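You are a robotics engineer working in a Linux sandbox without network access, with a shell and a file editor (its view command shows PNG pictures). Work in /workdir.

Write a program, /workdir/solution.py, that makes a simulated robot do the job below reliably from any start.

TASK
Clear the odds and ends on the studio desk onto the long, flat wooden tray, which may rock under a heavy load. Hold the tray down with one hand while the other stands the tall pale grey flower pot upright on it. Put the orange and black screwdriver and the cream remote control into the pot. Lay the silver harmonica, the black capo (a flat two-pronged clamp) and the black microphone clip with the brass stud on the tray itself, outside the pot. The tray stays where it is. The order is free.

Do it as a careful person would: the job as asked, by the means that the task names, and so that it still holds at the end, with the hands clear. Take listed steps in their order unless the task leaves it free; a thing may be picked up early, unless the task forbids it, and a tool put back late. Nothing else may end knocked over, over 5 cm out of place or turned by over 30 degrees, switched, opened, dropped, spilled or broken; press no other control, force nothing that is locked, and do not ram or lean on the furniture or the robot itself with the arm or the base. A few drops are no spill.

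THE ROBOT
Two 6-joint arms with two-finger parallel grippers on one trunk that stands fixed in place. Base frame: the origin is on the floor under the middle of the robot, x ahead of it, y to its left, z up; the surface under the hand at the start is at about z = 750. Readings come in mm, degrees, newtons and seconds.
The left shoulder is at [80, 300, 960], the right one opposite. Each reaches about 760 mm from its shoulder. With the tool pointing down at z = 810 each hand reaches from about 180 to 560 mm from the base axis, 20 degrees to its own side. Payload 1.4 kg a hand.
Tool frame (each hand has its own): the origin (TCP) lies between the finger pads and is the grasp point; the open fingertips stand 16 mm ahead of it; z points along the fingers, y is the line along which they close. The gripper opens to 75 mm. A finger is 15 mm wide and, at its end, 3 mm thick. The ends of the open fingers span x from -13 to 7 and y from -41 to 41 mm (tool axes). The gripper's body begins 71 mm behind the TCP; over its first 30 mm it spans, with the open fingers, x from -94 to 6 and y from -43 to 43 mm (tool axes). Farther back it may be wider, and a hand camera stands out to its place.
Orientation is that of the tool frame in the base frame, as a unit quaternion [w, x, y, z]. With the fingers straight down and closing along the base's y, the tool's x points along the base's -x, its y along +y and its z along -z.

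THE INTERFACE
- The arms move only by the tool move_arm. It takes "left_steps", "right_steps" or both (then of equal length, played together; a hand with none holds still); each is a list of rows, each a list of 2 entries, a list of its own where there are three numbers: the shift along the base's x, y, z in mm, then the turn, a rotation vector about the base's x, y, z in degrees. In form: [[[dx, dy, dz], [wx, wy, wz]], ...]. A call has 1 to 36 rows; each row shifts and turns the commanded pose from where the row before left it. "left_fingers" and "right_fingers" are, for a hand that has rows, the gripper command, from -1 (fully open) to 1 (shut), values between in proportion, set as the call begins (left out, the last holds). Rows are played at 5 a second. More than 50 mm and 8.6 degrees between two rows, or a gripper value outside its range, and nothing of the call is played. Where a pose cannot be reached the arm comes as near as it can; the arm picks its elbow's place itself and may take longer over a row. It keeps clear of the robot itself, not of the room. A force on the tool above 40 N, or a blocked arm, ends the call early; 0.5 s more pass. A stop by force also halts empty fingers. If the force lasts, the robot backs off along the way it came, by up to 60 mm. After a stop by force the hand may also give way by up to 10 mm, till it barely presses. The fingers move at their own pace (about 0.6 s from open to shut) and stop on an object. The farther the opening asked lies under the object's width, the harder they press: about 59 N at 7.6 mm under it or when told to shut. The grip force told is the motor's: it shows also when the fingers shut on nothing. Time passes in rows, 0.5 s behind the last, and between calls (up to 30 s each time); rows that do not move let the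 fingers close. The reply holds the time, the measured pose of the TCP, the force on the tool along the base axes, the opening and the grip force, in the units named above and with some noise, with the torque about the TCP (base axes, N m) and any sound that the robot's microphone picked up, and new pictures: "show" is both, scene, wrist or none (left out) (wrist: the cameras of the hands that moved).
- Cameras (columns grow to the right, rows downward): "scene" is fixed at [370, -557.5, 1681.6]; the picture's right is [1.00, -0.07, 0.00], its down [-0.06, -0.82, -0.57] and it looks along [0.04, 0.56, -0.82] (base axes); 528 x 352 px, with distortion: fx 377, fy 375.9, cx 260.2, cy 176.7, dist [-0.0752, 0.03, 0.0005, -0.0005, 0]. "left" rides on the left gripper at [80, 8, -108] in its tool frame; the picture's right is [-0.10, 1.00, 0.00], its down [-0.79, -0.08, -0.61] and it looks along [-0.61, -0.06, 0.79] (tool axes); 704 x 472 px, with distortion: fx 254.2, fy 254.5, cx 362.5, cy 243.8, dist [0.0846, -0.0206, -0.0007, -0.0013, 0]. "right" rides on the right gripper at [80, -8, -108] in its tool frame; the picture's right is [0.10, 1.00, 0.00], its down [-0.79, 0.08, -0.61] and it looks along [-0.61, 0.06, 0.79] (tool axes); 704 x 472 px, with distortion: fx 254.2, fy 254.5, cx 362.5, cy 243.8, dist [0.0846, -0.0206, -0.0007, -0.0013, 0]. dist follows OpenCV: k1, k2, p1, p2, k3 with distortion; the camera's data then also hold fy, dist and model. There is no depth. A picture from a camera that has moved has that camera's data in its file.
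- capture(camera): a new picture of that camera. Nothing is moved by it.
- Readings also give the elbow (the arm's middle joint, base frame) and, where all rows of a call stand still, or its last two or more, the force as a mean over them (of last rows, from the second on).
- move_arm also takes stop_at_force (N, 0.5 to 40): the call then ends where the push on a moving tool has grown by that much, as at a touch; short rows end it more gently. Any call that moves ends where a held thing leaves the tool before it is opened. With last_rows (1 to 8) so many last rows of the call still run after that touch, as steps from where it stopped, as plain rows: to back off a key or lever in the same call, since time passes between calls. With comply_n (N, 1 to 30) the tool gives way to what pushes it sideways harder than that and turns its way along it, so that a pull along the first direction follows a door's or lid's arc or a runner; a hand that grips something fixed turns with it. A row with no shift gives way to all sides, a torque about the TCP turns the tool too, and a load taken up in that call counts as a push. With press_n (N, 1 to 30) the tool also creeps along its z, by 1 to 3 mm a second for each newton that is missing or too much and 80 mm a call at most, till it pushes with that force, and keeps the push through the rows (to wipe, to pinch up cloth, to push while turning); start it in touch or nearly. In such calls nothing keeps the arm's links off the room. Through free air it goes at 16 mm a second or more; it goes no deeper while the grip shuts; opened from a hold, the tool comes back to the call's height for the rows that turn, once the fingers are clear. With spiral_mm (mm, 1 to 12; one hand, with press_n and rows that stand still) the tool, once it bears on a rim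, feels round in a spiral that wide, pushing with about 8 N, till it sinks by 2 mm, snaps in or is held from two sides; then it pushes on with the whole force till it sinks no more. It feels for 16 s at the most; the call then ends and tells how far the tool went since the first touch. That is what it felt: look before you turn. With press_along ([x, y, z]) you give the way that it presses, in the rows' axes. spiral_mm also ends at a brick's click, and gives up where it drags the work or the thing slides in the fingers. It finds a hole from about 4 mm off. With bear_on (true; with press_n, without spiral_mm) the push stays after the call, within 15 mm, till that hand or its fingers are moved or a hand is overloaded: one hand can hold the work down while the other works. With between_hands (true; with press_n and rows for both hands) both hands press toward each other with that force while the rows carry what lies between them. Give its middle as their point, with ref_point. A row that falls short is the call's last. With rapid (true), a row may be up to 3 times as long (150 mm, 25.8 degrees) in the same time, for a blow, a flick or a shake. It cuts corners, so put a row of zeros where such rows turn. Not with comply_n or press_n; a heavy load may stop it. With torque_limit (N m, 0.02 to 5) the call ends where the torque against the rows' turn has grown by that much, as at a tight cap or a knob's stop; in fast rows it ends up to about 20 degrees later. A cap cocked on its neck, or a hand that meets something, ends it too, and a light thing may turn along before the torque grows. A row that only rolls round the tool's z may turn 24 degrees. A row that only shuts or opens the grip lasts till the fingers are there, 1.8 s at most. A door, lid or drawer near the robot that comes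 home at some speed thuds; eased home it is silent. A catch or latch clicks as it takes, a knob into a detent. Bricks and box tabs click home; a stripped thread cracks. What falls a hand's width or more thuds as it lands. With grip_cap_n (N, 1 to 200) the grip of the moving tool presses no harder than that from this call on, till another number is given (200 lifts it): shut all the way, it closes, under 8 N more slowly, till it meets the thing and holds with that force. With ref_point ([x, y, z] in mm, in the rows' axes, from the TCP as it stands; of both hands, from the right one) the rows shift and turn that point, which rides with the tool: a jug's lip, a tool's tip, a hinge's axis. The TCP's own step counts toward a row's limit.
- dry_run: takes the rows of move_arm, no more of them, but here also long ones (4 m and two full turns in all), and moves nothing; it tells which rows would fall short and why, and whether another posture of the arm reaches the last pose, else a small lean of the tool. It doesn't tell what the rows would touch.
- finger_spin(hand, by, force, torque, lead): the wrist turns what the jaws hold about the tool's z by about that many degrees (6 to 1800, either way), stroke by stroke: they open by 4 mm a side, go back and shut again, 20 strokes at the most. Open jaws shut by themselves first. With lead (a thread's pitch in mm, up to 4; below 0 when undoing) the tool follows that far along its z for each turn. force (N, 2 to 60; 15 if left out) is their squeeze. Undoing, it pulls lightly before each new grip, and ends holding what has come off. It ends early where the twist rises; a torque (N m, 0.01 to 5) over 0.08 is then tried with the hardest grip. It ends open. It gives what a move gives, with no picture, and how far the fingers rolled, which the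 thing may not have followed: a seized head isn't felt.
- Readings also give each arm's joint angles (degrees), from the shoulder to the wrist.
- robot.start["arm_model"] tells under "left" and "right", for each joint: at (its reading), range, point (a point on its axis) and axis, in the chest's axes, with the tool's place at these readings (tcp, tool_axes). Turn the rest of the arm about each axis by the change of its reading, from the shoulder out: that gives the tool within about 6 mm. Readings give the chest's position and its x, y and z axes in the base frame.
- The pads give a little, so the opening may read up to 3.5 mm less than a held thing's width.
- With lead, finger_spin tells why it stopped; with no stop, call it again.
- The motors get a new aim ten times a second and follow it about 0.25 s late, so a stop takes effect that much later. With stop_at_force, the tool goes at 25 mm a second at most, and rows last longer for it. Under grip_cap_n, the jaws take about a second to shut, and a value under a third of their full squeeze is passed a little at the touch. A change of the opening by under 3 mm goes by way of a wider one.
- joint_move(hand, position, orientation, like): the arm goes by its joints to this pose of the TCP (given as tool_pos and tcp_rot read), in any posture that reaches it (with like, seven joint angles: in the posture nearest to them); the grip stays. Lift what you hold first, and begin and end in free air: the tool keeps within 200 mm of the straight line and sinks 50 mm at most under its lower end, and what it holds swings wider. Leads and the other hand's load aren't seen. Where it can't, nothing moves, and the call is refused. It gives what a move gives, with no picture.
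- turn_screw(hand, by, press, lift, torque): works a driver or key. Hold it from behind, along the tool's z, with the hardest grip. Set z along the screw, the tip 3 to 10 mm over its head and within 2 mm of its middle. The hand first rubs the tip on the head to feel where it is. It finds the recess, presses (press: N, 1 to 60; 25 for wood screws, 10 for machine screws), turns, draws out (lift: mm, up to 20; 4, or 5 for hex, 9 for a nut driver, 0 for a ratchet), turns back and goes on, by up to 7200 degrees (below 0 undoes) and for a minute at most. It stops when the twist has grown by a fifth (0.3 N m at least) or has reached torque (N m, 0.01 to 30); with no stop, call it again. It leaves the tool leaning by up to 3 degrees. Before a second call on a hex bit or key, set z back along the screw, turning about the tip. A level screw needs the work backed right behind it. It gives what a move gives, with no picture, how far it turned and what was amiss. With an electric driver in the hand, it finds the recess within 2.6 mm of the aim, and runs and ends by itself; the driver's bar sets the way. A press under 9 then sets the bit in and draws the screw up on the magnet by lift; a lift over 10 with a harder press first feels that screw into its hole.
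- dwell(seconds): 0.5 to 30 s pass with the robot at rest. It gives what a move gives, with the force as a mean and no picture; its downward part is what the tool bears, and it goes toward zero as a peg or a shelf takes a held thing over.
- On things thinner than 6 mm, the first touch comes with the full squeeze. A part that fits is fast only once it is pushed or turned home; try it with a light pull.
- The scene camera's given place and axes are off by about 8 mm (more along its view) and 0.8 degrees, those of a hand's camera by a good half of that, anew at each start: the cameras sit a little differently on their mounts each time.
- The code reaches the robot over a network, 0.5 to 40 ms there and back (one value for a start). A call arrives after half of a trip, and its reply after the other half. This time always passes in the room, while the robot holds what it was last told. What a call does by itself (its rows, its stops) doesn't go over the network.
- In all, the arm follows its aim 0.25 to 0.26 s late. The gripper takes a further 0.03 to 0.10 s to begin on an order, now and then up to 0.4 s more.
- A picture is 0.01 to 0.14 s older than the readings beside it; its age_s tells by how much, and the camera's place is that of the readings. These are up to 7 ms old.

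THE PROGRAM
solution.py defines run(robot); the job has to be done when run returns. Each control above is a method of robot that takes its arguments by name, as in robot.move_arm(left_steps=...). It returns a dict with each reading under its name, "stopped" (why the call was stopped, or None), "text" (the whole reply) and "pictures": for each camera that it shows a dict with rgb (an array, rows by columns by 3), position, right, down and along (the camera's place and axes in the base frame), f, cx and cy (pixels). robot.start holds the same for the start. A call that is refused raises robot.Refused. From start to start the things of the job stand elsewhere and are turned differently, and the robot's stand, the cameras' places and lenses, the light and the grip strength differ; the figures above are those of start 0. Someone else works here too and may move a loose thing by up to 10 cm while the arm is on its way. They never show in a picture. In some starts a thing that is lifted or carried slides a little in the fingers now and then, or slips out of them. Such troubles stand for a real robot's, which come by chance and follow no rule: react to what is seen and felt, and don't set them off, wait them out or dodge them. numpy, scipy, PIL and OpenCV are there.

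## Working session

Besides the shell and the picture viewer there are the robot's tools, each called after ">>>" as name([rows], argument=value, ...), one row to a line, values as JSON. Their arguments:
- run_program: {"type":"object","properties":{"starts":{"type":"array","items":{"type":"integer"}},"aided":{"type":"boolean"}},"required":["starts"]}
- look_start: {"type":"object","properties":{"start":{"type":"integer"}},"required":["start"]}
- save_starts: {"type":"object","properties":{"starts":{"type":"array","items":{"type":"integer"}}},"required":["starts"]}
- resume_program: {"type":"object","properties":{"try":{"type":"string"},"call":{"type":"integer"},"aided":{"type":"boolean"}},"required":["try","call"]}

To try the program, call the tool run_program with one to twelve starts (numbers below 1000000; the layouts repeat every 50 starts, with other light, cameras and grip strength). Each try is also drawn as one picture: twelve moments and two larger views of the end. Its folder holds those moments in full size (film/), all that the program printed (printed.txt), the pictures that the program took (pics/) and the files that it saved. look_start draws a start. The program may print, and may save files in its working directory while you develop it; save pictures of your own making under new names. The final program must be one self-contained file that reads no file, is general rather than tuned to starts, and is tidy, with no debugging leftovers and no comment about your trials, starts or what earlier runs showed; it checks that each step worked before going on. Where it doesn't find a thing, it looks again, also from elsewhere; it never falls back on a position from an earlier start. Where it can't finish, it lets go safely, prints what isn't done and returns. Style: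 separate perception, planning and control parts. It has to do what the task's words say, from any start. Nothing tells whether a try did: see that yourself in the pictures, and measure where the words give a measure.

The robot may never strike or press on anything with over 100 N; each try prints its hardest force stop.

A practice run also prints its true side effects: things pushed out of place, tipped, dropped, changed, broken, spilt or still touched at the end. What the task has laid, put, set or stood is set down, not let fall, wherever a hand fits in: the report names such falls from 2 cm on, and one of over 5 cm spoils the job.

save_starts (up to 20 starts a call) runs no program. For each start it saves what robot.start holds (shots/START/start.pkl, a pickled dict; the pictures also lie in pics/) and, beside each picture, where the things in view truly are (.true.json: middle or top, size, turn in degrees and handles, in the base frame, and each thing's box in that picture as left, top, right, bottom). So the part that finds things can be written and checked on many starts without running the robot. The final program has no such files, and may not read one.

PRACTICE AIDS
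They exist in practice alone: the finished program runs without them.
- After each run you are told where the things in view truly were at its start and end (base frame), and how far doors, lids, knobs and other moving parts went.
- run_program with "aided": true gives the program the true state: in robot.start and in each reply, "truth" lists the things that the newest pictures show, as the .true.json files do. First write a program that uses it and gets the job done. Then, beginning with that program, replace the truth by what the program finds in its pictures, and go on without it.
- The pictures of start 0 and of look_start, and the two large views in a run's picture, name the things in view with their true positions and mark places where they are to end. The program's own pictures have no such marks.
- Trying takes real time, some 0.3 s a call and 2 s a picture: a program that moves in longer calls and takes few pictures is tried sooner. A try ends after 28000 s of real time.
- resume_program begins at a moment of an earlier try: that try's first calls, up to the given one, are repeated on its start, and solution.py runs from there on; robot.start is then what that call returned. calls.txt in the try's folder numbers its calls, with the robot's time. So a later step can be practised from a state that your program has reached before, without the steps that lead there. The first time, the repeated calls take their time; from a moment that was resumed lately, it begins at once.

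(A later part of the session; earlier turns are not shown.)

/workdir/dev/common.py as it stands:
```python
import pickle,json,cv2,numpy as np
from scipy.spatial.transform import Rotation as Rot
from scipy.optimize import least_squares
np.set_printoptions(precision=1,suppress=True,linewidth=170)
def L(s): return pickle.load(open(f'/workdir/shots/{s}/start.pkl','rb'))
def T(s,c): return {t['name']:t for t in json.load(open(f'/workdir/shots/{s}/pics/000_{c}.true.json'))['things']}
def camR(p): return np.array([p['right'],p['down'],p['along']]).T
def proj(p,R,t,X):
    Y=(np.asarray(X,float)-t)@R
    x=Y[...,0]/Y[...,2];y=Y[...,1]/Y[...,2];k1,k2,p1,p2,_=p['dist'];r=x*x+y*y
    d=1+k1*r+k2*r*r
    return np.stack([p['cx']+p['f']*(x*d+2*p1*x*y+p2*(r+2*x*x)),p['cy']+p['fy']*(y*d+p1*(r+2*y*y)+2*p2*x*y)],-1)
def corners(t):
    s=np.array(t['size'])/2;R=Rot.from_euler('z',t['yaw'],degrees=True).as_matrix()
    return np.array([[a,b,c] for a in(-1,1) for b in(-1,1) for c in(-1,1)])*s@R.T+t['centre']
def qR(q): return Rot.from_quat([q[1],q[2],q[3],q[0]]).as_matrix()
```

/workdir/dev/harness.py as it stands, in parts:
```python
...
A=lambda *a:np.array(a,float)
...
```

```bash
cd /workdir; cat dev/tips.py; cat dev/show.py; cat dev/kin.py; cat dev/sfm0.py; cat dev/edge3.py
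```

```text
from edge0 import *
def apex(rgb,guess):
    g=rgb[...,0].astype(float);x,y=np.round(guess).astype(int);c=g[y-22:y+26,x-30:x+31]
    hi=np.median(c[:6]);lo=np.percentile(c,5)
    if c[:6].min()<.75*hi or lo>.6*hi: return None
    cov=np.clip((.9*hi-c)/(.9*hi-1.15*lo),0,1);n,lb=cv2.connectedComponents((cov>.5).astype(np.uint8))
    if n!=2: return None
    cov=cov*cv2.dilate((lb==1).astype(np.uint8),np.ones((5,5),np.uint8));w=cov.sum(1);k=np.argmax(w>2.5)
    if k<2 or k>42: return None
    row=k-(w[k]-2.5)/(w[k]-w[k-1]);cx=(cov[k:k+2]*np.arange(61)).sum()/cov[k:k+2].sum()
    return np.array([x-30+cx,y-22+row])
if __name__=='__main__':
  for c in('left','right'):
    for sg in(-1,1):
        o=[]
        for s in range(50):
            r=L(s);p=r['pictures'][c];R=qR(r[c+'_tcp_rot']);tp=np.array(r[c+'_tool_pos'])
            g=proj(p,camR(p),p['position'],tp+R@np.array([5,sg*38.5,16]));a=apex(p['rgb'],g)
            if a is not None: o.append(a-g)
        o=np.array(o);print(c,sg,len(o),o.mean(0) if len(o) else '',o.std(0) if len(o) else '')
  for t,r in pickle.load(open('/workdir/runs/004_start5/log.pkl','rb')):
    for c in('left','right'):
      if c in r.get('pictures',{}) and 'time_s' in r:
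        p=r['pictures'][c];R=qR(r[c+'_tcp_rot']);tp=np.array(r[c+'_tool_pos']);w=r[c+'_width']
        print(t,c,w,[apex(p['rgb'],proj(p,camR(p),p['position'],tp+R@np.array([5,sg*(w/2+1),16]))) for sg in(-1,1)])
import sys,pickle,cv2,numpy as np
def montage(ims,cols,path,w=None):
    if w: ims=[cv2.resize(i,(w,int(w*i.shape[0]/i.shape[1])),interpolation=cv2.INTER_AREA if w<i.shape[1] else cv2.INTER_CUBIC) for i in ims]
    H=max(i.shape[0] for i in ims);W=max(i.shape[1] for i in ims)
    rows=-(-len(ims)//cols);m=np.zeros((rows*H,cols*W,3),np.uint8)
    for k,i in enumerate(ims): m[k//cols*H:k//cols*H+i.shape[0],k%cols*W:k%cols*W+i.shape[1]]=i
    cv2.imwrite(path,m[:,:,::-1])
def lab(im,t):
    im=np.ascontiguousarray(im).copy();cv2.putText(im,t,(5,22),0,.7,(255,255,0),2);return im
if __name__=='__main__':
    log=pickle.load(open(sys.argv[1]+'/log.pkl','rb'));cams=sys.argv[2].split(',')
    tags=sys.argv[5].split(',') if len(sys.argv)>5 else None
    ims=[lab(r['pictures'][c]['rgb'],f'{i} {t} {c}') for i,(t,r) in enumerate(log) for c in cams if c in r.get('pictures',{}) and (not tags or t in tags)]
    montage(ims,int(sys.argv[3]),'/workdir/pics/v.png',int(sys.argv[4]))
from common import *
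def rot(axis,deg): return Rot.from_rotvec(np.asarray(axis,float)/np.linalg.norm(axis)*np.radians(deg)).as_matrix()
class Kin:
    def __init__(s,start,side):
        m=start['arm_model'][side];idx=[0,1,3,4,5,6];s.idx=idx
        s.at=np.array(m['at'])[idx];s.rng=np.array(m['range'])[idx]
        s.pt=np.array(m['point'])[idx]+start['chest position'];s.ax=np.array(m['axis'])[idx]
        s.tcp=np.array(m['tcp'])+start['chest position'];s.R=np.array(m['tool_axes']).T
    def fk(s,q,full=False):
        R=np.eye(3);t=np.zeros(3);P=[];A=[]
        for i in range(6):
            P.append(R@s.pt[i]+t);A.append(R@s.ax[i])
            r=rot(s.ax[i],q[i]-s.at[i]);t=t+R@(s.pt[i]-r@s.pt[i]);R=R@r
        if full: return R@s.tcp+t,R@s.R,np.array(P),np.array(A)
        return R@s.tcp+t,R@s.R
if __name__=='__main__':
  for st in (0,8):
    d=L(st)
    for side in ('left','right'):
        k=Kin(d,side)
        p,R,P,A=k.fk([0,0,0,0,90,0],True)
        print(side,p,'\n',R,'\n',P,'\n',A)
from common import *
from show import *
import sys,time
def undist(p,uv):
    K=np.array([[p['f'],0,p['cx']],[0,p['fy'],p['cy']],[0,0,1]])
    return cv2.undistortPointsIter(np.asarray(uv,np.float64).reshape(-1,1,2),K,np.array(p['dist'],float),None,None,(3,20,1e-6)).reshape(-1,2)
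def ortho(p,R,t,z=755,x=(250,800),y=(-550,550),res=1.):
    X,Y=np.meshgrid(np.arange(x[0],x[1],res),np.arange(y[0],y[1],res),indexing='ij')
    P=np.stack([X,Y,0*X+z],-1);u=proj(p,R,t,P).astype(np.float32)
    Yc=(P-t)@R;bad=(Yc[...,2]<.45*np.linalg.norm(Yc,axis=-1));u[bad]=-5
    return cv2.remap(p['rgb'],u[...,0],u[...,1],cv2.INTER_CUBIC)
if __name__=='__main__':
    log=pickle.load(open(sys.argv[1]+'/log.pkl','rb'))
    ims=[]
    for t,r in log:
        if t in('a','b','c','g'):
            for c in('left','right','scene'):
                p=r['pictures'][c]
                o=ortho(p,camR(p),p['position'],z=761).copy()
                cv2.rectangle(o,(550-230,375-250),(550+210,525-250),(255,0,0),1)
                ims.append(lab(o[::-1,::-1],t+c))
    montage(ims,3,'/workdir/pics/v.png',660)
from edge2 import *
import edge2
# g: hb, zb(near), desk x, desk bottom, zb(end), half width+, half length+
def samples(cx,cy,t,g):
    P,N,D,K=tray_samples(cx,cy,t,hb=g[0],zb=g[4])
    if t[0]<cx-75: P[K==1,2]=750+g[1]
    P[K==4,0]=cx+g[2]
    if t[0]<cx-103: P[K==4,2]=750-g[3]
    P[K==0,0]+=g[5];P[K==1,0]-=g[5];P[K==2,1]-=g[6];P[K==3,1]+=g[6];return P,N,D,K
G0=np.array([8,3,-103,25,3,0,0.]);GS=np.array([3,6,5,15,5,1,1.])
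def feat(v,model):
    q,Pj,A,p0,Rt=v['q'],v['Pj'],v['A'],v['p0'],v['Rt'];t=v['t0']+Rt@v['m'];d=np.pi/180
    J=np.vstack([np.cross(A,t-Pj).T*d,A.T])
    rot=np.vstack([np.cross(np.eye(3),t-p0).T*d,np.eye(3)]);tr=np.vstack([np.eye(3),np.zeros((3,3))])
    B=[np.vstack([np.zeros((3,3)),Rt])*.5]
    if 'joint' in model: B.append(J*3)
    if 'tool' in model: B+= [rot@Rt*2.5,tr@Rt*4]
    if 'base' in model: B+= [rot*2.5,tr*4]
    if 'sag' in model:
        com=np.array([(Pj[1]+Pj[2])/2,(Pj[2]+Pj[3])/2,Pj[3],Pj[4],p0+Rt@[-40,0,-90]]);m=np.array([1.2,.9,.4,.4,.7])
        tau=np.array([sum(np.cross(com[k]-Pj[j],[0,0,-m[k]*9.81e-3])@A[j] for k in range(max(j-1,0),5)) for j in range(6)])
        B.append(J*tau*np.array([0,.3,.3,2,2,2]))
    return np.hstack(B),J,rot,tr,np.r_[Rt@v['m'],0,0,0]
def solve(V,model,res):
    F=[feat(v,model) for v in V];k=F[0][0].shape[1];n=len(V);N=7+2*k+6*n;H=np.eye(N);b=np.zeros(N);c=0;Ms=[]
    for i,(v,(B,J,rot,tr,m)) in enumerate(zip(V,F)):
        M=np.zeros((13,N));o=7+k*(v['c']=='right');M[:6,o:o+k]=B;M[6:,:7]=np.diag(GS)
        M[:6,7+2*k+6*i:13+2*k+6*i]=J*res[1] if res[0]=='j' else np.hstack([tr*res[1],rot*res[2]])
        z=np.r_[m,G0];H+=M.T@v['H']@M;b+=M.T@(v['b']-v['H']@z);Ms.append((M,z))
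    x=np.linalg.solve(H,b);return x,Ms,.5*b@x-.5*np.linalg.slogdet(H)[1],k
def relin(V,g,rads):
    for v in V:
        v['u'],_=chroma(v['p']['rgb']);v['mask']=grip_mask(v['p'],v['c'],v['r'][v['c']+'_width']);x=v['x'];v['R'],v['t']=pose_of(v,x)
        P,N,D,K=samples(450,-10,v['t'],g);ok,q,n=measure(v,P,N,D,K,rads)
        if abs(v['t'][0]-347)<15: ok&=K!=4
        if abs(v['t'][0]-375)<15: ok&=K!=1
        def res(x,g=g):
            R,t=pose_of(v,x);return ((proj(v['p'],R,t,samples(450,-10,v['t'],g)[0][ok])-q[ok])*n[ok]).sum(1)
        e=res(x);J=np.array([res(x+.01*d)-e for d in np.eye(6)]+[res(x,g+.01*d)-e for d in np.eye(7)]).T*100
        w=1/(1+(e/(rads/5))**2)/max(.3,rads/10)**2/4
        v['H']=J.T@(w[:,None]*J);v['b']=J.T@(w*(J@np.r_[x,g]-e));v['e']=np.median(abs(e)) if len(e) else 0
if __name__=='__main__':
    D=pickle.load(open('/tmp/info.pkl','rb'));V=D['left']+D['right'];g=G0.copy()
    for v in V: v['x']=np.zeros(6)
    for rad in(16,12,8,6,4,3,3):
        relin(V,g,rad);x,Ms,ll,k=solve(V,'joint tool base sag',('c',1.5,.4));g=G0+GS*x[:7]
        for v,(M,z) in zip(V,Ms): v['x']=(M@x+z)[:6]
        print(g,np.mean([v['e'] for v in V]).round(2))
    for v in V:
        t=v['t0']+v['Rt']@v['m'];R,tt=pose_of(v,v['x']);dt=tt+R@v['R0'].T@(v['p0']-t)-v['p0']
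        print(v['c'][0],v['tag'],v['q'].round(),'rot',v['x'][3:],'tcp',dt,'%.2f'%v['e'])
    ref=None
    for model in('joint','tool','base','joint sag','joint tool','joint base','tool base','joint tool base sag'):
        o=[solve(V,model,r)[2] for r in(('j',.05),('j',.1),('j',.2),('j',.4),('j',.8),('c',.5,.1),('c',1,.25),('c',2,.5))];ref=ref or max(o);print(model,np.array(o)-ref)
    for m in('joint','joint sag'):
        x,Ms,ll,k=solve(V,m,('j',.2));print(G0+GS*x[:7],x[7:7+k]*3,x[7+k:7+2*k]*3)
```

```bash
cd /workdir; cat dev/edge0.py dev/edge1.py dev/edge2.py; sed -n 1,60p dev/sfm1.py; cat shots/5/pics/000_left.true.json | head -c 3000; ls pics
```

```text
from sfm1 import *
from scipy.ndimage import map_coordinates,gaussian_filter1d
def chroma(rgb):
    f=np.log(cv2.GaussianBlur(rgb.astype(np.float32),(0,0),.8)+6);return f[...,2]-f[...,0],f[...,1]
def tray_samples(cx,cy,t,hb=8,wl=22,zb=0):
    P=[];N=[];D=[];K=[]
    def seg(a,b,n,k):
        m=int(np.linalg.norm(np.subtract(b,a))/7);s=(np.arange(m)+.5)/m
        P.append(np.array(a)+s[:,None]*np.subtract(b,a));N.append(np.tile(n,(m,1)));D.append(np.tile(np.subtract(b,a)/np.linalg.norm(np.subtract(b,a)),(m,1)));K.append(np.full(m,k))
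    x0,x1,y0,y1=cx-75,cx+75,cy-220,cy+220
    seg((x1,y0+5,750+(hb if t[0]<x1 else zb)),(x1,y1-5,750+(hb if t[0]<x1 else zb)),(-1,0,0),0)
    z=750+(14 if t[0]>x0 else zb);seg((x0,y0+5,z),(x0,y1-5,z),(1,0,0),1)
    z=750+(hb if t[1]>y0 else zb);seg((x0+30,y0,z),(x1-3,y0,z),(0,1,0),2)
    z=750+(hb if t[1]<y1 else zb);seg((x0+30,y1,z),(x1-3,y1,z),(0,-1,0),3)
    seg((cx-123,cy-450,750),(cx-123,cy+450,750),(-1,0,0),4)
    return np.vstack(P),np.vstack(N),np.vstack(D),np.concatenate(K)
def measure(v,P,N,D,K,rad):
    p=v['p'];Y=(P-v['t'])@v['R'];ok=Y[:,2]>.5*np.linalg.norm(Y,axis=1)
    u=proj(p,v['R'],v['t'],P);d=proj(p,v['R'],v['t'],P+D)-u;d/=np.linalg.norm(d,axis=1,keepdims=True);n=np.c_[-d[:,1],d[:,0]]
    n*=np.sign(((proj(p,v['R'],v['t'],P+N)-u)*n).sum(1))[:,None]
    s=np.arange(-rad-3,rad+3.1,.5);G=u[:,None,None]+s[None,:,None,None]*n[:,None,None]+np.array([-2,0,2])[None,None,:,None]*d[:,None,None]
    U=map_coordinates(v['u'],[G[...,1],G[...,0]],order=1,cval=np.nan).mean(2)
    g=np.nan_to_num(gaussian_filter1d(U,2.,axis=1,order=1)*2)
    k=g.argmax(1);i=np.arange(len(k));k=np.clip(k,1,len(s)-2);a,b,c=g[i,k-1],g[i,k],g[i,k+1];off=s[k]+.25*(a-c)/np.minimum(a-2*b+c,-1e-9)
    q=u+off[:,None]*n;ok&=(b>.025)&(abs(off)<rad)&(map_coordinates(v['mask'],[q[:,1],q[:,0]],order=0)>0)
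    return ok,q,n
def pose_of(v,x):
    return Rot.from_rotvec(np.radians(x[3:])).as_matrix()@v['R0'],v['t0']+x[:3]
if __name__=='__main__':
    log=pickle.load(open(sys.argv[1]+'/log.pkl','rb'));V=views(log);ims=[]
    cx,cy=[t for t in log[0][1]['truth'] if t['name']=='keyboard tray'][0]['centre'][:2]
    for v in V:
        v['u'],v['g']=chroma(v['p']['rgb']);x=np.zeros(6)
        for rad in(16,12,8,5,3):
            P,N,D,K=tray_samples(cx,cy,v['t']);ok,q,n=measure(v,P,N,D,K,rad)
            def res(x):
                R,t=pose_of(v,x);return np.r_[((proj(v['p'],R,t,P[ok])-q[ok])*n[ok]).sum(1),x[:3]/10,x[3:]/4]
            o=least_squares(res,x,loss='cauchy',f_scale=rad/4);x=o.x;v['R'],v['t']=pose_of(v,x)
        sd=np.sqrt(np.diag(np.linalg.inv(o.jac.T@o.jac)))*.5
        tp=np.array(v['r'][v['c']+'_tool_pos']);dt=v['t']+v['R']@v['R0'].T@(tp-v['t0'])-tp
        print(v['tag'],v['c'],np.bincount(K[ok],minlength=5),'med %.2f'%np.median(abs(o.fun[:-6])),x,'sd',sd,'tcp',dt)
        im=v['p']['rgb'].copy()
        for a in proj(v['p'],v['R'],v['t'],P[ok]): cv2.circle(im,tuple(np.round(a).astype(int)),1,(255,0,0),-1)
        ims.append(lab(im,v['tag']))
    montage(ims[:16],4,'/workdir/pics/v.png',490)
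from edge0 import *
def samples(cx,cy,t,g):
    P,N,D,K=tray_samples(cx,cy,t,hb=g[0],zb=g[1]);P[K==4,0]=cx+g[2];P[K==0,0]+=g[3];P[K==1,0]-=g[3];P[K==2,1]-=g[4];P[K==3,1]+=g[4];return P,N,D,K
def model(v,kin,th,dx):
    q=np.array(v['r'][v['c']+'_joint angles'])[kin.idx]
    p0,R0,Pj,A=kin.fk(q,True)
    w=np.radians(th[:6])[:,None]*A;dw=w.sum(0);dt=np.cross(w,v['t0']-Pj).sum(0)
    dt=dt+R0@th[6:9]+dx[:3];dw=dw+R0@np.radians(th[9:12])+np.radians(dx[3:])
    return dt,dw
def run(path,side,sv=(2,.5),g=None,verbose=True):
    log=pickle.load(open(path+'/log.pkl','rb'));V=[v for v in views(log) if v['c']==side];kin=Kin(log[0][1],side)
    cx,cy=[t for t in log[0][1]['truth'] if t['name']=='keyboard tray'][0]['centre'][:2]
    for v in V:
        v['u'],v['g']=chroma(v['p']['rgb'])
        v['J']=np.array([np.concatenate(model(v,kin,e,np.zeros(6))) for e in np.eye(12)]).T
    n=len(V);g0=np.array([8,0,-103.,0,0]);x=np.r_[g0,np.zeros(12+6*n)]
    sig=np.r_[3,2,10,.5,.5,[3]*6,[4]*3,[.5]*3,np.tile([sv[0]]*3+[sv[1]]*3,n)];x0=x.copy()
    def pose(i,x):
        d=V[i]['J']@x[5:17]+np.r_[x[17+6*i:20+6*i],np.radians(x[20+6*i:23+6*i])]
        return Rot.from_rotvec(d[3:]).as_matrix()@V[i]['R0'],V[i]['t0']+d[:3]
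    for rad in(16,10,6,3):
        M=[measure(v,*samples(cx,cy,v['t'],x[:5]),rad) for v in V]
        def res(x):
            o=[]
            for i,v in enumerate(V):
                ok,q,nn=M[i];R,t=pose(i,x);P=samples(cx,cy,v['t'],x[:5])[0]
                e=((proj(v['p'],R,t,P[ok])-q[ok])*nn[ok]).sum(1);c=rad/5;o.append(np.sign(e)*c*np.sqrt(np.log1p((e/c)**2))/1.)
            return np.concatenate(o+[(x-x0)/sig])
        o=least_squares(res,x,max_nfev=8);x=o.x
        for i,v in enumerate(V): v['R'],v['t']=pose(i,x)
    print(side,'geom',x[:5],'joint',x[5:11],'mount',x[11:17],'med %.2f'%np.median(abs(o.fun[:-len(x)])))
    for i,v in enumerate(V):
        tp=np.array(v['r'][v['c']+'_tool_pos']);dt=v['t']+v['R']@v['R0'].T@(tp-v['t0'])-tp
        if verbose: print(' ',v['tag'],M[i][0].sum(),v['t']-v['t0'],np.degrees(Rot.from_matrix(v['R']@v['R0'].T).as_rotvec()),'tcp',dt,'resid',x[17+6*i:23+6*i])
    return V
if __name__=='__main__':
    for side in('left','right'): run(sys.argv[1],side)
from edge1 import *
from scipy.linalg import block_diag
def mount(v,apx):
    p=v['p'];r=v['r'];c=v['c'];R=qR(r[c+'_tcp_rot']);tp=np.array(r[c+'_tool_pos'])
    f=lambda d:np.concatenate([proj(p,camR(p),p['position']+R@d,tp+R@np.array([5,sg*38.5,16]))-a for sg,a in zip((-1,1),apx)])
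    o=least_squares(f,np.zeros(3));print('mount',o.x,o.fun);return o.x
def info(V,g,cx,cy):
    for v in V:
        v['u'],v['g']=chroma(v['p']['rgb']);x=v.get('x',np.zeros(6))
        for rad in(14,9,5,3):
            P,N,D,K=samples(cx,cy,v['t'],g);ok,q,n=measure(v,P,N,D,K,rad)
            def res(x,g=g):
                R,t=pose_of(v,x);return ((proj(v['p'],R,t,samples(cx,cy,v['t'],g)[0][ok])-q[ok])*n[ok]).sum(1)
            o=least_squares(lambda x:np.r_[res(x),x[:3]/30,x[3:]/10],x,loss='cauchy',f_scale=rad/6);x=o.x;v['R'],v['t']=pose_of(v,x)
        e=res(x);J=np.array([res(x+.01*d)-e for d in np.eye(6)]+[res(x,g+.01*d)-e for d in np.eye(5)]).T*100
        w=1/(1+(e/.5)**2)/.3**2/4
        v['H']=J.T@(w[:,None]*J);v['b']=J.T@(w*(J@np.r_[x,g]-e));v['x']=x;v['cnt']=np.bincount(K[ok],minlength=5)
if __name__=='__main__':
    out={}
    for side,apx in(('left',[(301.3,214.5),(444.2,201.0)]),('right',[(297.9,206.4),(440.8,218.6)])):
        V=[]
        for path in('004','006'):
            log=pickle.load(open(f'../runs/{path}_start5/log.pkl','rb'));V+=[v for v in views(log) if v['c']==side]
        m=mount(V[0],apx);info(V,np.array([8,0,-103.,0,0]),450,-10);kin=Kin(log[0][1],side)
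        for v in V:
            c=side;r=v['r'];q=np.array(r[c+'_joint angles'])[kin.idx];p0,R0,Pj,A=kin.fk(q,True)
            v.update(q=q,Pj=Pj,A=A,p0=p0,Rt=R0,m=m);[v.pop(k) for k in('u','g','mask')]
            sd=np.sqrt(np.diag(np.linalg.inv(v['H'][:6,:6]+1e-4*np.eye(6))))
            t=v['t0']+R0@m;dt=v['t']+v['R']@v['R0'].T@(p0-t)-p0
            print(v['tag'],v['cnt'],q.round(),'rot',v['x'][3:],'tcp',dt,'sd',sd)
        out[side]=V
    pickle.dump(out,open('/tmp/info.pkl','wb'))
from sfm0 import *
from kin import Kin
import scipy.sparse as sp
from scipy.sparse.csgraph import connected_components
X0,Y0,X1,Y1=200,-600,850,600
def grip_mask(p,side,w):
    R=camR(p)
    m=np.full(p['rgb'].shape[:2],255,np.uint8)
    s=1 if side=='left' else -1
    Rc=np.array([[-.1*s,1,0],[-.79,-.08*s,-.61],[-.61,-.06*s,.79]]).T;Rc/=np.linalg.norm(Rc,axis=0);tc=np.array([80,8*s,-108])
    for g in(-1,1):
        P=np.array([[x,g*(w/2+y),z] for x,y,z in[(12,-6,22),(12,9,22),(-16,-6,22),(-16,9,22),(16,-6,-60),(16,36,-60),(-70,-6,-60),(-70,36,-60),(16,36,-100),(16,-40,-62),(16,-40,-100)]])
        cv2.fillConvexPoly(m,cv2.convexHull(proj(p,Rc,tc,P).astype(np.int32)),0)
    P=np.array([[x,y,z] for x in(16,-90) for y in(-55,55) for z in(-60,-110)])
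    cv2.fillConvexPoly(m,cv2.convexHull(proj(p,Rc,tc,P).astype(np.int32)),0)
    return m
def feats(v,res=1.):
    p=v['p'];X,Y=np.meshgrid(np.arange(X0,X1,res),np.arange(Y0,Y1,res),indexing='ij')
    P=np.stack([X,Y,0*X+765],-1);u=proj(p,v['R'],v['t'],P).astype(np.float32)
    Yc=(P-v['t'])@v['R'];n=np.linalg.norm(Yc,axis=-1);bad=(Yc[...,2]<.45*n)|((v['t'][2]-765)<.35*n);u[bad]=-5
    g=cv2.cvtColor(p['rgb'],cv2.COLOR_RGB2GRAY)
    o=cv2.remap(g,u[...,0],u[...,1],cv2.INTER_CUBIC);m=cv2.remap(v['mask'],u[...,0],u[...,1],cv2.INTER_NEAREST)
    m=cv2.erode(m,np.ones((11,11),np.uint8))
    o=(255*(o/255.)**.7).astype(np.uint8)
    sift=cv2.SIFT_create(contrastThreshold=.015,edgeThreshold=8)
    k=sift.detect(o,m);seen=set();kk=[]
    for a in k:
        if a.pt in seen or a.size>25: continue
        seen.add(a.pt);a.angle=0;kk.append(a)
    k,d=sift.compute(o,kk);d=np.sqrt(d/d.sum(1,keepdims=True))
    xy=np.array([[X0+a.pt[1]*res,Y0+a.pt[0]*res,765] for a in k])
    Yc=(xy-v['t'])@v['R'];v['n']=Yc[:,:2]/Yc[:,2:];v['d']=d;v['xy']=xy[:,:2];v['sz']=np.array([a.size for a in k])
def match(a,b):
    S=a['d']@b['d'].T;D=np.sqrt(np.maximum(2-2*S,0));D[np.linalg.norm(a['xy'][:,None]-b['xy'][None],axis=-1)>70]=1.4
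    j=D.argmin(1);i=np.arange(len(j));d1=D[i,j];ok=D.argmin(0)[j]==i
    D[i,j]=2;ok&=(d1<.8*D.min(1))&(d1<.8*D.min(0)[j])&(d1<.55)
    return i[ok],j[ok]
def skew(v):
    S=np.zeros(v.shape+(3,));S[...,0,1]=-v[...,2];S[...,0,2]=v[...,1];S[...,1,2]=-v[...,0];return S-S.swapaxes(-1,-2)
def ba(V,cam,pt,obs,X,fixed=None,sig=(8,3)):
    n=len(V);m=len(X);Xp=X.copy();pw=np.tile([1e-6,1e-6,1/40**2],(m,1))
    if fixed is not None: pw[fixed]=1/.5**2
    for c in [12,12,8,8,5,5,3,3,2,2,1.5,1.5,1,1,1,1,1]:
        R=np.array([v['R'] for v in V])[cam];t=np.array([v['t'] for v in V])[cam];f=np.array([v['p']['f'] for v in V])[cam]
        d=X[pt]-t;Y=np.einsum('ni,nij->nj',d,R);r=(Y[:,:2]/Y[:,2:]-obs)*f[:,None]
        e=np.linalg.norm(r,axis=1);w=1/(1+(e/c)**2)**2
        if fixed is not None: w[np.isin(pt,fixed)]=4
        Jy=np.zeros((len(r),2,3));Jy[:,0,0]=Jy[:,1,1]=1;Jy[:,:,2]=-Y[:,:2]/Y[:,2:];Jy*=(f/Y[:,2])[:,None,None]
        Jx=Jy@R.swapaxes(1,2);Jc=np.concatenate([-Jx,Jx@skew(d)],2)
        U=np.zeros((n,6,6));np.add.at(U,cam,w[:,None,None]*Jc.swapaxes(1,2)@Jc)
        Vv=np.zeros((m,3,3));np.add.at(Vv,pt,w[:,None,None]*Jx.swapaxes(1,2)@Jx);Vv+=pw[:,:,None]*np.eye(3)
        W=np.zeros((m,n,6,3));np.add.at(W,(pt,cam),w[:,None,None]*Jc.swapaxes(1,2)@Jx);W=W.reshape(m,6*n,3)
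        gc=np.zeros((n,6));np.add.at(gc,cam,np.einsum('n,nij,ni->nj',w,Jc,r));gx=pw*(X-Xp);np.add.at(gx,pt,np.einsum('n,nij,ni->nj',w,Jx,r))
        H=np.zeros((6*n,6*n))
        for i,v in enumerate(V):
            P=np.diag([1/sig[0]**2]*3+[1/np.radians(sig[1])**2]*3);H[6*i:6*i+6,6*i:6*i+6]=U[i]+P
            gc[i]+=P@np.r_[v['t']-v['t0'],Rot.from_matrix(v['R']@v['R0'].T).as_rotvec()]
        Vi=np.linalg.inv(Vv);WV=W@Vi
        H-=np.einsum('mak,mbk->ab',WV,W,optimize=True);g=gc.ravel()-np.einsum('mak,mk->a',WV,gx)
        dc=-np.linalg.solve(H,g);X+=-np.einsum('mij,mj->mi',Vi,gx+np.einsum('mak,a->mk',W,dc))
{"time_s": 0.0, "things": [{"name": "capo", "centre": [574.0, -48.0, 756.0], "size": [73.0, 52.0, 12.0], "yaw": -90.0, "tilt": 0, "foot_top_z": [750.0, 762.0], "box": [62, 293, 144, 327]}, {"name": "keyboard tray", "centre": [450.0, -10.0, 757.0], "size": [440.0, 150.0, 14.0], "yaw": -90.0, "tilt": 0, "foot_top_z": [750.0, 764.0], "box": [-11, 128, 288, 288]}, {"name": "flower pot", "centre": [620.0, -170.0, 843.0], "size": [148.0, 144.0, 185.0], "yaw": -90.0, "tilt": 0, "foot_top_z": [750.0, 935.0], "box": [-11, 308, 87, 476]}, {"name": "cross screwdriver", "centre": [580.0, 100.0, 765.0], "size": [204.0, 34.0, 31.0], "yaw": -90.0, "tilt": 0, "foot_top_z": [750.0, 781.0], "handles": [[580.0, 156.0, 765.0]], "box": [143, 299, 222, 313]}, {"name": "remote control", "centre": [378.0, -395.0, 755.0], "size": [34.0, 110.0, 11.0], "yaw": 6.0, "tilt": 0, "foot_top_z": [750.0, 761.0]}, {"name": "harmonica", "centre": [385.0, 269.0, 760.0], "size": [102.0, 28.0, 21.0], "yaw": -90.0, "tilt": 0, "foot_top_z": [750.0, 771.0], "box": [264, 123, 385, 168]}, {"name": "microphone clip", "centre": [500.0, 252.0, 765.0], "size": [52.0, 55.0, 30.0], "yaw": -90.0, "tilt": 0, "foot_top_z":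 [750.0, 780.0], "box": [309, 225, 352, 281]}, {"name": "fifth c mini keyboard key", "centre": [431.0, 320.0, 767.0], "handles": [[412.0, 321.0, 769.0]], "moves": "turns", "axis": [-0.03, -1.0, 0.0], "pivot": [488.0, 318.0, 761.0], "now": -0.0, "shut_open": [0.0, 3.0], "box": [378, 161, 397, 227]}, {"name": "fourth b mini keyboard key", "centre": [429.0, 338.0, 767.0], "handles": [[413.0, 339.0, 769.0]], "moves": "turns", "axis": [-0.03, -1.0, 0.0], "pivot": [488.0, 336.0, 761.0], "now": -0.0, "shut_open": [0.0, 3.0], "box": [395, 160, 418, 226]}, {"name": "stop key", "centre": [471.0, -323.0, 779.0], "handles": [[471.0, -323.0, 781.0]], "moves": "slides", "axis": [0.0, 0.0, -1.0], "now": -0.0, "shut_open": [0.0, 3.0]}, {"name": "fourth a sharp mini keyboard key", "centre": [448.0, 347.0, 773.0], "handles": [[432.0, 347.0, 778.0]], "moves": "turns", "axis": [-0.03, -1.0, 0.0], "pivot": [489.0, 345.0, 761.0], "now": -0.0, "shut_open": [0.0, 3.0], "box": [408, 187, 422, 231]}, {"name": "fourth a mini keyboard key", "centre": [426.0, 357.0, 767.0], "handles": [[414.0, 357.0, 769.0]], "moves": "turns", "axis": [-0.03, -1.0, 0.0], "pivot": [489.0, 354.0, 761.0], "now": -0.0, "shut_open": [0.0, 3.0], "box": [416, 159, 437, 225]}, {"name": "play key", "centre": [471.0, -351.0, 779.0], "handles": [[471.0, -351.0, 781.0]], "moves": "slides", "axis": [0.0, 0.0, -1.0], "now": -0.0, "shut_open": [0.0, 3.0]}, {"name": "fourth g sharp mini keyboard key", "centre": [449.0, 365.0, 773.0], "handles": [[433.0, 365.0, 778.0]], "moves": "turns", "axis": [-0.03, -1.0, 0.0], "pivot": [489.0, 363.0, 761.0], "now": -0.0, "shut_open": [0.0, 3.0], "box": [426, 186, 442, 230]}, {"name": "fourth g mini keyboard key", "centre": [426.0, 375.0, 767.0], "handles": [[414.0, 375.0, 769.0]], "moves": "turns",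 "axis"m_a.png
m_b.png
s0_left.png
s0_right.png
s0_scene.png
v.png
v2.png
```

View /workdir/start0/pics/000_scene.png

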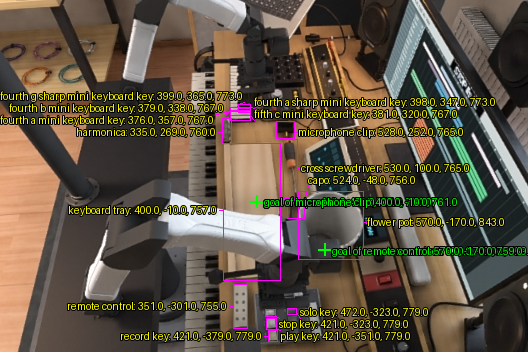

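View /workdir/start0/pics/000_left.png

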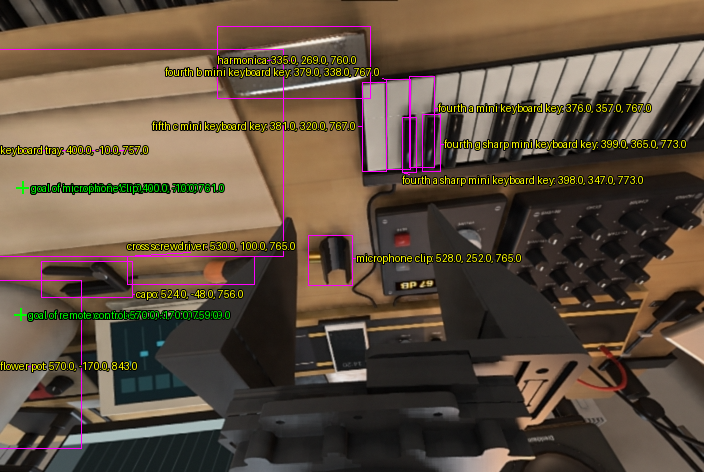

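View /workdir/start0/pics/000_right.png

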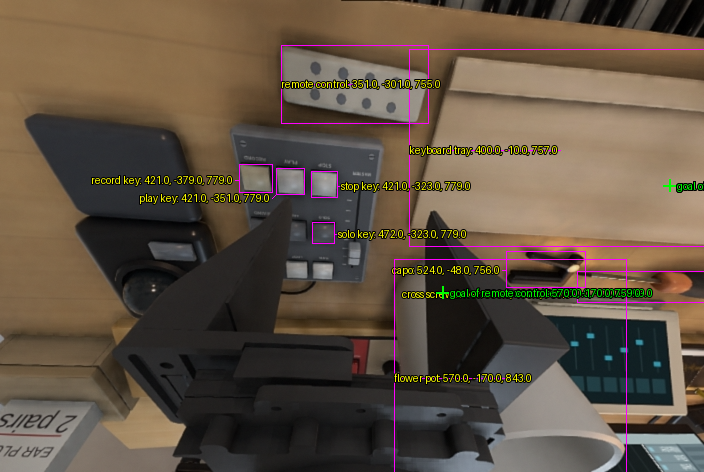

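```bash
mkdir -p /workdir/parts; cd /workdir/parts
cat > a_geom.py <<'EOF'
import cv2
import numpy as np
from scipy.ndimage import gaussian_filter1d, map_coordinates
from scipy.spatial.transform import Rotation

# =============================================================================
# Geometry: poses are 4 x 4 matrices in the base frame, in mm and degrees
# =============================================================================

DESK = 750.0
SIGN = {"left": 1, "right": -1}
OTHER = {"left": "right", "right": "left"}
JOINT_LOW = np.array([-140.0, -80, 30, -84, 8, -114])
JOINT_HIGH = np.array([165.0, 110, 168, 84, 172, 114])
UPPER_ARM, FOREARM, FOREARM_BEND = 264.0, np.hypot(60, 245), np.arctan2(60, 245)
WRIST_LINK, WRIST_TO_TCP = 74.0, np.array([44.0, 0, 166.2])
UP = np.array([0.0, 0, 1])


def turn(axis, degrees):
    """Rotation matrices about the x (0), y (1) or z (2) axis."""
    a = np.radians(np.asarray(degrees, float))
    i, j = (axis + 1) % 3, (axis + 2) % 3
    R = np.zeros(a.shape + (3, 3))
    R[..., axis, axis] = 1
    R[..., i, i] = R[..., j, j] = np.cos(a)
    R[..., j, i], R[..., i, j] = np.sin(a), -np.sin(a)
    return R


def from_rotvec(degrees):
    return Rotation.from_rotvec(degrees, degrees=True).as_matrix()


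def to_rotvec(R):
    return Rotation.from_matrix(R).as_rotvec(degrees=True)


def pose(position, R=np.eye(3)):
    position = np.asarray(position, float)
    T = np.zeros(np.broadcast_shapes(position.shape[:-1], R.shape[:-2]) + (4, 4))
    T[..., :3, :3], T[..., :3, 3], T[..., 3, 3] = R, position, 1
    return T


def apply(T, points):
    return np.asarray(points, float) @ np.swapaxes(T[..., :3, :3], -1, -2) + T[..., None, :3, 3]


def shifted(T, by):
    T = T.copy()
    T[..., :3, 3] += by
    return T


def nudged(T, twist):
    """The pose shifted by twist[:3] and turned about its own origin by twist[3:]."""
    return pose(T[..., :3, 3] + twist[..., :3], from_rotvec(twist[..., 3:]) @ T[..., :3, :3])


def twist_between(A, B):
    return np.concatenate([B[..., :3, 3] - A[..., :3, 3], to_rotvec(B[..., :3, :3] @ np.swapaxes(A[..., :3, :3], -1, -2))], -1)


def tool_axes(yaw, lean=0.0, tilt=0.0):
    """Fingers down, leant about their closing line, tilted across it and turned about the vertical."""
    return turn(2, yaw) @ turn(0, tilt) @ turn(1, -np.asarray(lean, float)) @ np.diag([-1.0, 1, -1])


def inverse_kinematics(side, T):
    """Joint angles for tool poses; a pose out of reach gets a stretched elbow, which is out of range."""
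    s, R = SIGN[side], T[..., :3, :3]
    wrist = T[..., :3, 3] - R @ WRIST_TO_TCP - [60, 300 * s, 960]
    swing = np.degrees(np.arctan2(wrist[..., 1], wrist[..., 0]))
    R = turn(2, -swing) @ R
    pitch = np.arctan2(R[..., 0, 2], R[..., 2, 2]) % (2 * np.pi)
    out = np.hypot(wrist[..., 0], wrist[..., 1]) - 20 - WRIST_LINK * np.sin(pitch)
    up = wrist[..., 2] - WRIST_LINK * np.cos(pitch)
    bend = np.arccos(np.clip((out ** 2 + up ** 2 - UPPER_ARM ** 2 - FOREARM ** 2) / (2 * UPPER_ARM * FOREARM), -1, 1))
    shoulder = np.arctan2(out, up) - np.arctan2(FOREARM * np.sin(bend), UPPER_ARM + FOREARM * np.cos(bend))
    elbow = bend + FOREARM_BEND
    return np.degrees(np.stack([-s * np.radians(swing), shoulder, elbow, pitch - shoulder - elbow,
                                np.pi / 2 + s * np.arcsin(np.clip(R[..., 1, 2], -1, 1)),
                                -s * np.arctan2(R[..., 1, 0], R[..., 1, 1])], -1))


def joint_margin(q):
    return np.minimum(q - JOINT_LOW, JOINT_HIGH - q).min(-1)


def arm_chain(side, q):
    """The tool's pose, and a point and the direction of each joint's axis."""
    s, q = SIGN[side], np.asarray(q, float)
    base = turn(2, -s * q[..., 0])
    upper = base @ turn(1, q[..., 1])
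    fore = upper @ turn(1, q[..., 2])
    link = fore @ turn(1, q[..., 3])
    hand = link @ turn(0, s * (90 - q[..., 4]))
    tool = hand @ turn(2, -s * q[..., 5])
    foot = np.broadcast_to([60.0, 300 * s, 960], q.shape[:-1] + (3,))
    shoulder = foot + base[..., 0] * 20
    elbow = shoulder + upper[..., 2] * UPPER_ARM
    flex = elbow + fore @ [-60.0, 0, 245]
    wrist = flex + link[..., 2] * WRIST_LINK
    points = np.stack([foot, shoulder, elbow, flex, wrist, wrist], -2)
    axes = np.stack([-s * base[..., 2], base[..., 1], base[..., 1], base[..., 1], -s * link[..., 0], -s * tool[..., 2]], -2)
    return pose(wrist + tool @ WRIST_TO_TCP, tool), points, axes


def forward_kinematics(side, q):
    return arm_chain(side, q)[0]


def straight_line(A, B, step=10.0):
    """Poses from A to B, both included, at most step mm and half as many degrees apart."""
    twist = twist_between(A, B)
    n = int(max(np.linalg.norm(twist[:3]), 2 * np.linalg.norm(twist[3:])) / step) + 1
    return nudged(A, np.linspace(0, 1, n + 1)[:, None] * twist)
EOF
cd /workdir; cat > /tmp/t.py <<'EOF'
import sys;sys.path[:0]=['parts','dev']
from a_geom import *
from common import L,qR
import pickle
np.set_printoptions(precision=2,suppress=True,linewidth=170)
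log=pickle.load(open('runs/006_start5/log.pkl','rb'))
for t,r in log[::3]:
  if 'time_s' in r:
    for s in SIGN:
        q=np.array(r[s+'_joint angles'])[[0,1,3,4,5,6]];T=pose(r[s+'_tool_pos'],qR(r[s+'_tcp_rot']))
        print(t,s,twist_between(forward_kinematics(s,q),T),inverse_kinematics(s,T)-q)
q=np.array([10,30,80,40,70,20.]);T,P,A=arm_chain('right',q)
for i in range(6): print(twist_between(T,forward_kinematics('right',q+np.eye(6)[i]*.01))*100, np.r_[np.cross(A[i],T[:3,3]-P[i])*np.pi/180,A[i]])
print(log[1][1]['text'])
EOF
python /tmp/t.py
```

```text
start left [ 0.29 -0.04 -0.13 -0.05  0.06  0.  ] [-0.01  0.12 -0.14  0.08 -0.05 -0.01]
start right [-0.08 -0.14 -0.02  0.06 -0.02  0.  ] [-0.05 -0.03  0.05 -0.03 -0.06 -0.05]
r left [ 0.64  0.03  0.28 -0.09 -0.07  0.01] [-0.06  0.01 -0.1  -0.01 -0.07 -0.04]
r right [-0.27  0.39  0.07 -0.02 -0.04  0.01] [ 0.08 -0.1   0.09 -0.03  0.03  0.07]
r left [ 0.11  0.16 -0.2  -0.03  0.02  0.03] [-0.04  0.03  0.   -0.02 -0.04 -0.01]
r right [-0.47  0.49 -0.03 -0.02  0.07  0.01] [ 0.1  -0.03  0.04  0.07  0.03  0.09]
r left [ 0.1   0.16 -0.37  0.01 -0.   -0.01] [-0.02  0.04  0.03 -0.07  0.   -0.04]
r right [-0.11  0.1   0.41 -0.03 -0.03  0.02] [ 0.03 -0.06 -0.03  0.06  0.03  0.01]
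r left [-0.28 -0.27 -0.31  0.01  0.03 -0.09] [ 0.05  0.02  0.04 -0.04 -0.02 -0.04]
r right [ 0.22  0.2   0.31 -0.03 -0.13  0.02] [ 0.05 -0.08  0.01 -0.06  0.03  0.03]
r left [-0.3   0.44 -0.36 -0.    0.11  0.03] [-0.06  0.03  0.03  0.05 -0.04 -0.02]
r right [ 0.11 -0.1  -0.45 -0.03 -0.03  0.02] [-0.    0.01  0.09 -0.13  0.02 -0.03]
r left [ 0.23  0.04  0.09 -0.03 -0.05  0.04] [-0.03 -0.01 -0.01 -0.04 -0.02  0.01]
r right [ 0.01 -0.   -0.45 -0.03 -0.03  0.02] [ 0.02 -0.01  0.12 -0.13  0.02 -0.01]
r left [-0.37 -0.11 -0.21  0.04 -0.03 -0.11] [ 0.04 -0.06  0.15 -0.12  0.02 -0.07]
r right [ 0.38  0.1  -0.01 -0.03 -0.13  0.02] [ 0.03 -0.04  0.04 -0.13  0.03  0.01]
r left [ 0.03  0.1   0.06 -0.05 -0.03  0.02] [-0.03 -0.05  0.07 -0.07 -0.04 -0.  ]
r right [ 0.28  0.2  -0.11 -0.03 -0.13  0.02] [ 0.05 -0.05  0.08 -0.15  0.03  0.03]
r left [ 0.38  0.15  0.1  -0.04 -0.14  0.03] [-0.04 -0.06  0.08 -0.16  0.03 -0.01]
r right [ 0.18 -0.29 -0.11  0.09 -0.01 -0.07] [-0.11  0.03 -0.   -0.04 -0.09 -0.03]
r left [-0.37  0.25 -0.6   0.06  0.08 -0.05] [-0.    0.03  0.09 -0.04  0.01 -0.06]
r right [ 0.18 -0.19  0.09  0.09 -0.01 -0.07] [-0.09  0.03 -0.05  0.01 -0.09 -0.01]
r left [ 0.25  0.47 -0.17 -0.03  0.01  0.16] [-0.09  0.06 -0.08  0.03 -0.03  0.07]
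r right [ 0.08 -0.19  0.09  0.09 -0.01 -0.07] [-0.09  0.   -0.02  0.01 -0.09 -0.01]
r left [ 0.26  0.15  0.1  -0.   -0.01 -0.04] [-0.02  0.04 -0.09  0.06 -0.01 -0.06]
r right [-0.02 -0.17  0.09  0.07 -0.01  0.03] [-0.07 -0.02 -0.    0.01 -0.09 -0.09]
r left [-0.24 -0.39 -0.17 -0.1   0.05 -0.12] [ 0.02 -0.    0.04 -0.05 -0.13 -0.07]
r right [-0.12 -0.46 -0.37 -0.03  0.09  0.01] [-0.07  0.06  0.02  0.01  0.01 -0.09]
r left [ 0.29  0.27  0.23 -0.09 -0.11 -0.01] [-0.08 -0.07  0.04 -0.09 -0.08 -0.09]
r right [-0.12 -0.46 -0.37 -0.03  0.09  0.01] [-0.07  0.06  0.02  0.01  0.01 -0.09]
r left [ 0.36  0.02 -0.09 -0.16 -0.14  0.02] [-0.07 -0.06  0.13 -0.24 -0.13 -0.01]
r right [ 0.24 -0.46  0.07 -0.03 -0.01  0.01] [-0.07  0.04 -0.06  0.    0.01 -0.09]
r left [ 0.19 -0.21  0.3  -0.06  0.02  0.05] [-0.01  0.04 -0.14  0.11 -0.06  0.05]
r right [ 0.24 -0.36  0.07 -0.03 -0.01  0.01] [-0.05  0.04 -0.06  0.    0.02 -0.07]
r left [-0.16  0.26 -0.12  0.02  0.05  0.04] [-0.03  0.01  0.02  0.03  0.01  0.01]
r right [ 0.14 -0.36  0.17 -0.03 -0.01  0.01] [-0.05  0.02 -0.05  0.03  0.02 -0.07]
r left [ 0.37 -0.42  0.3  -0.07 -0.02  0.02] [ 0.02  0.05 -0.14  0.05 -0.05  0.05]
r right [ 0.14 -0.36  0.17 -0.03 -0.01  0.01] [-0.05  0.02 -0.05  0.03  0.02 -0.07]
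r left [-0.09  0.2  -0.13  0.01 -0.03 -0.05] [-0.02 -0.04  0.08 -0.07  0.01 -0.06]
r right [-0.06 -0.16  0.17 -0.03 -0.01  0.01] [-0.01 -0.03 -0.01  0.02  0.02 -0.03]
r left [ 0.11 -0.11 -0.05  0.03  0.02  0.01] [ 0.03  0.04 -0.06  0.03  0.04  0.02]
r right [-0.06 -0.16  0.17 -0.03 -0.01  0.01] [-0.01 -0.03 -0.01  0.02  0.02 -0.03]
x left [ 0.03 -0.16  0.01  0.06 -0.02  0.04] [ 0.04  0.03 -0.05  0.03  0.06  0.08]
x right [ 0.16  0.19  0.07 -0.04 -0.04 -0.04] [ 0.08  0.03 -0.02 -0.04  0.12  0.04]
[-2.67  8.03  0.   -0.    0.    1.  ] [-2.67  8.03  0.    0.    0.    1.  ]
[-0.25 -0.04 -8.02 -0.17  0.98 -0.  ] [-0.25 -0.04 -8.02 -0.17  0.98  0.  ]
[-4.18 -0.74 -5.71 -0.17  0.98  0.  ] [-4.18 -0.74 -5.72 -0.17  0.98  0.  ]
[-3.71 -0.65 -1.34 -0.17  0.98  0.  ] [-3.7  -0.65 -1.34 -0.17  0.98  0.  ]
[ 1.07 -2.49 -1.07 -0.85 -0.15 -0.5 ] [ 1.07 -2.49 -1.07 -0.85 -0.15 -0.5 ]
[-0.02  0.69  0.35  0.4   0.42 -0.81] [-0.02  0.69  0.35  0.4   0.42 -0.81]
time_s: 1.6
left_tool_pos: [400.0, 221.5, 877.6]
left_tcp_rot: [0.124, 0.001, 0.992, -0.002]
left_ft_force: [3.5, -0.8, -0.8]
left_wrist_torque: [-0.03, 0.04, -0.04]
left_width: 0.1
left_grasp_force: 38.3
left_joint angles: [12.8, 17.0, 0.0, 107.9, 41.1, 92.9, 12.4]
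left_elbow: [156.7, 278.0, 1214.8]
right_tool_pos: [343.3, -300.0, 959.3]
right_tcp_rot: [0.091, 0.0, 0.996, -0.001]
right_ft_force: [2.6, -1.6, 1.0]
right_wrist_torque: [-0.01, -0.05, 0.06]
right_width: 0.4
right_grasp_force: 32.4
right_joint angles: [0.0, 2.6, 0.0, 105.8, 61.2, 90.1, 0.0]
right_elbow: [91.5, -297.9, 1223.6]
left joints allow a turn about the tool's z of: [130.0, -110.0]
right joints allow a turn about the tool's z of: [120.0, -120.0]
chest position: [-0.1, -0.2, 959.9]
chest axes: [[1.0, 0.0, 0.0], [0.0, 1.0, 0.0], [0.0, 0.0, 1.0]]
```

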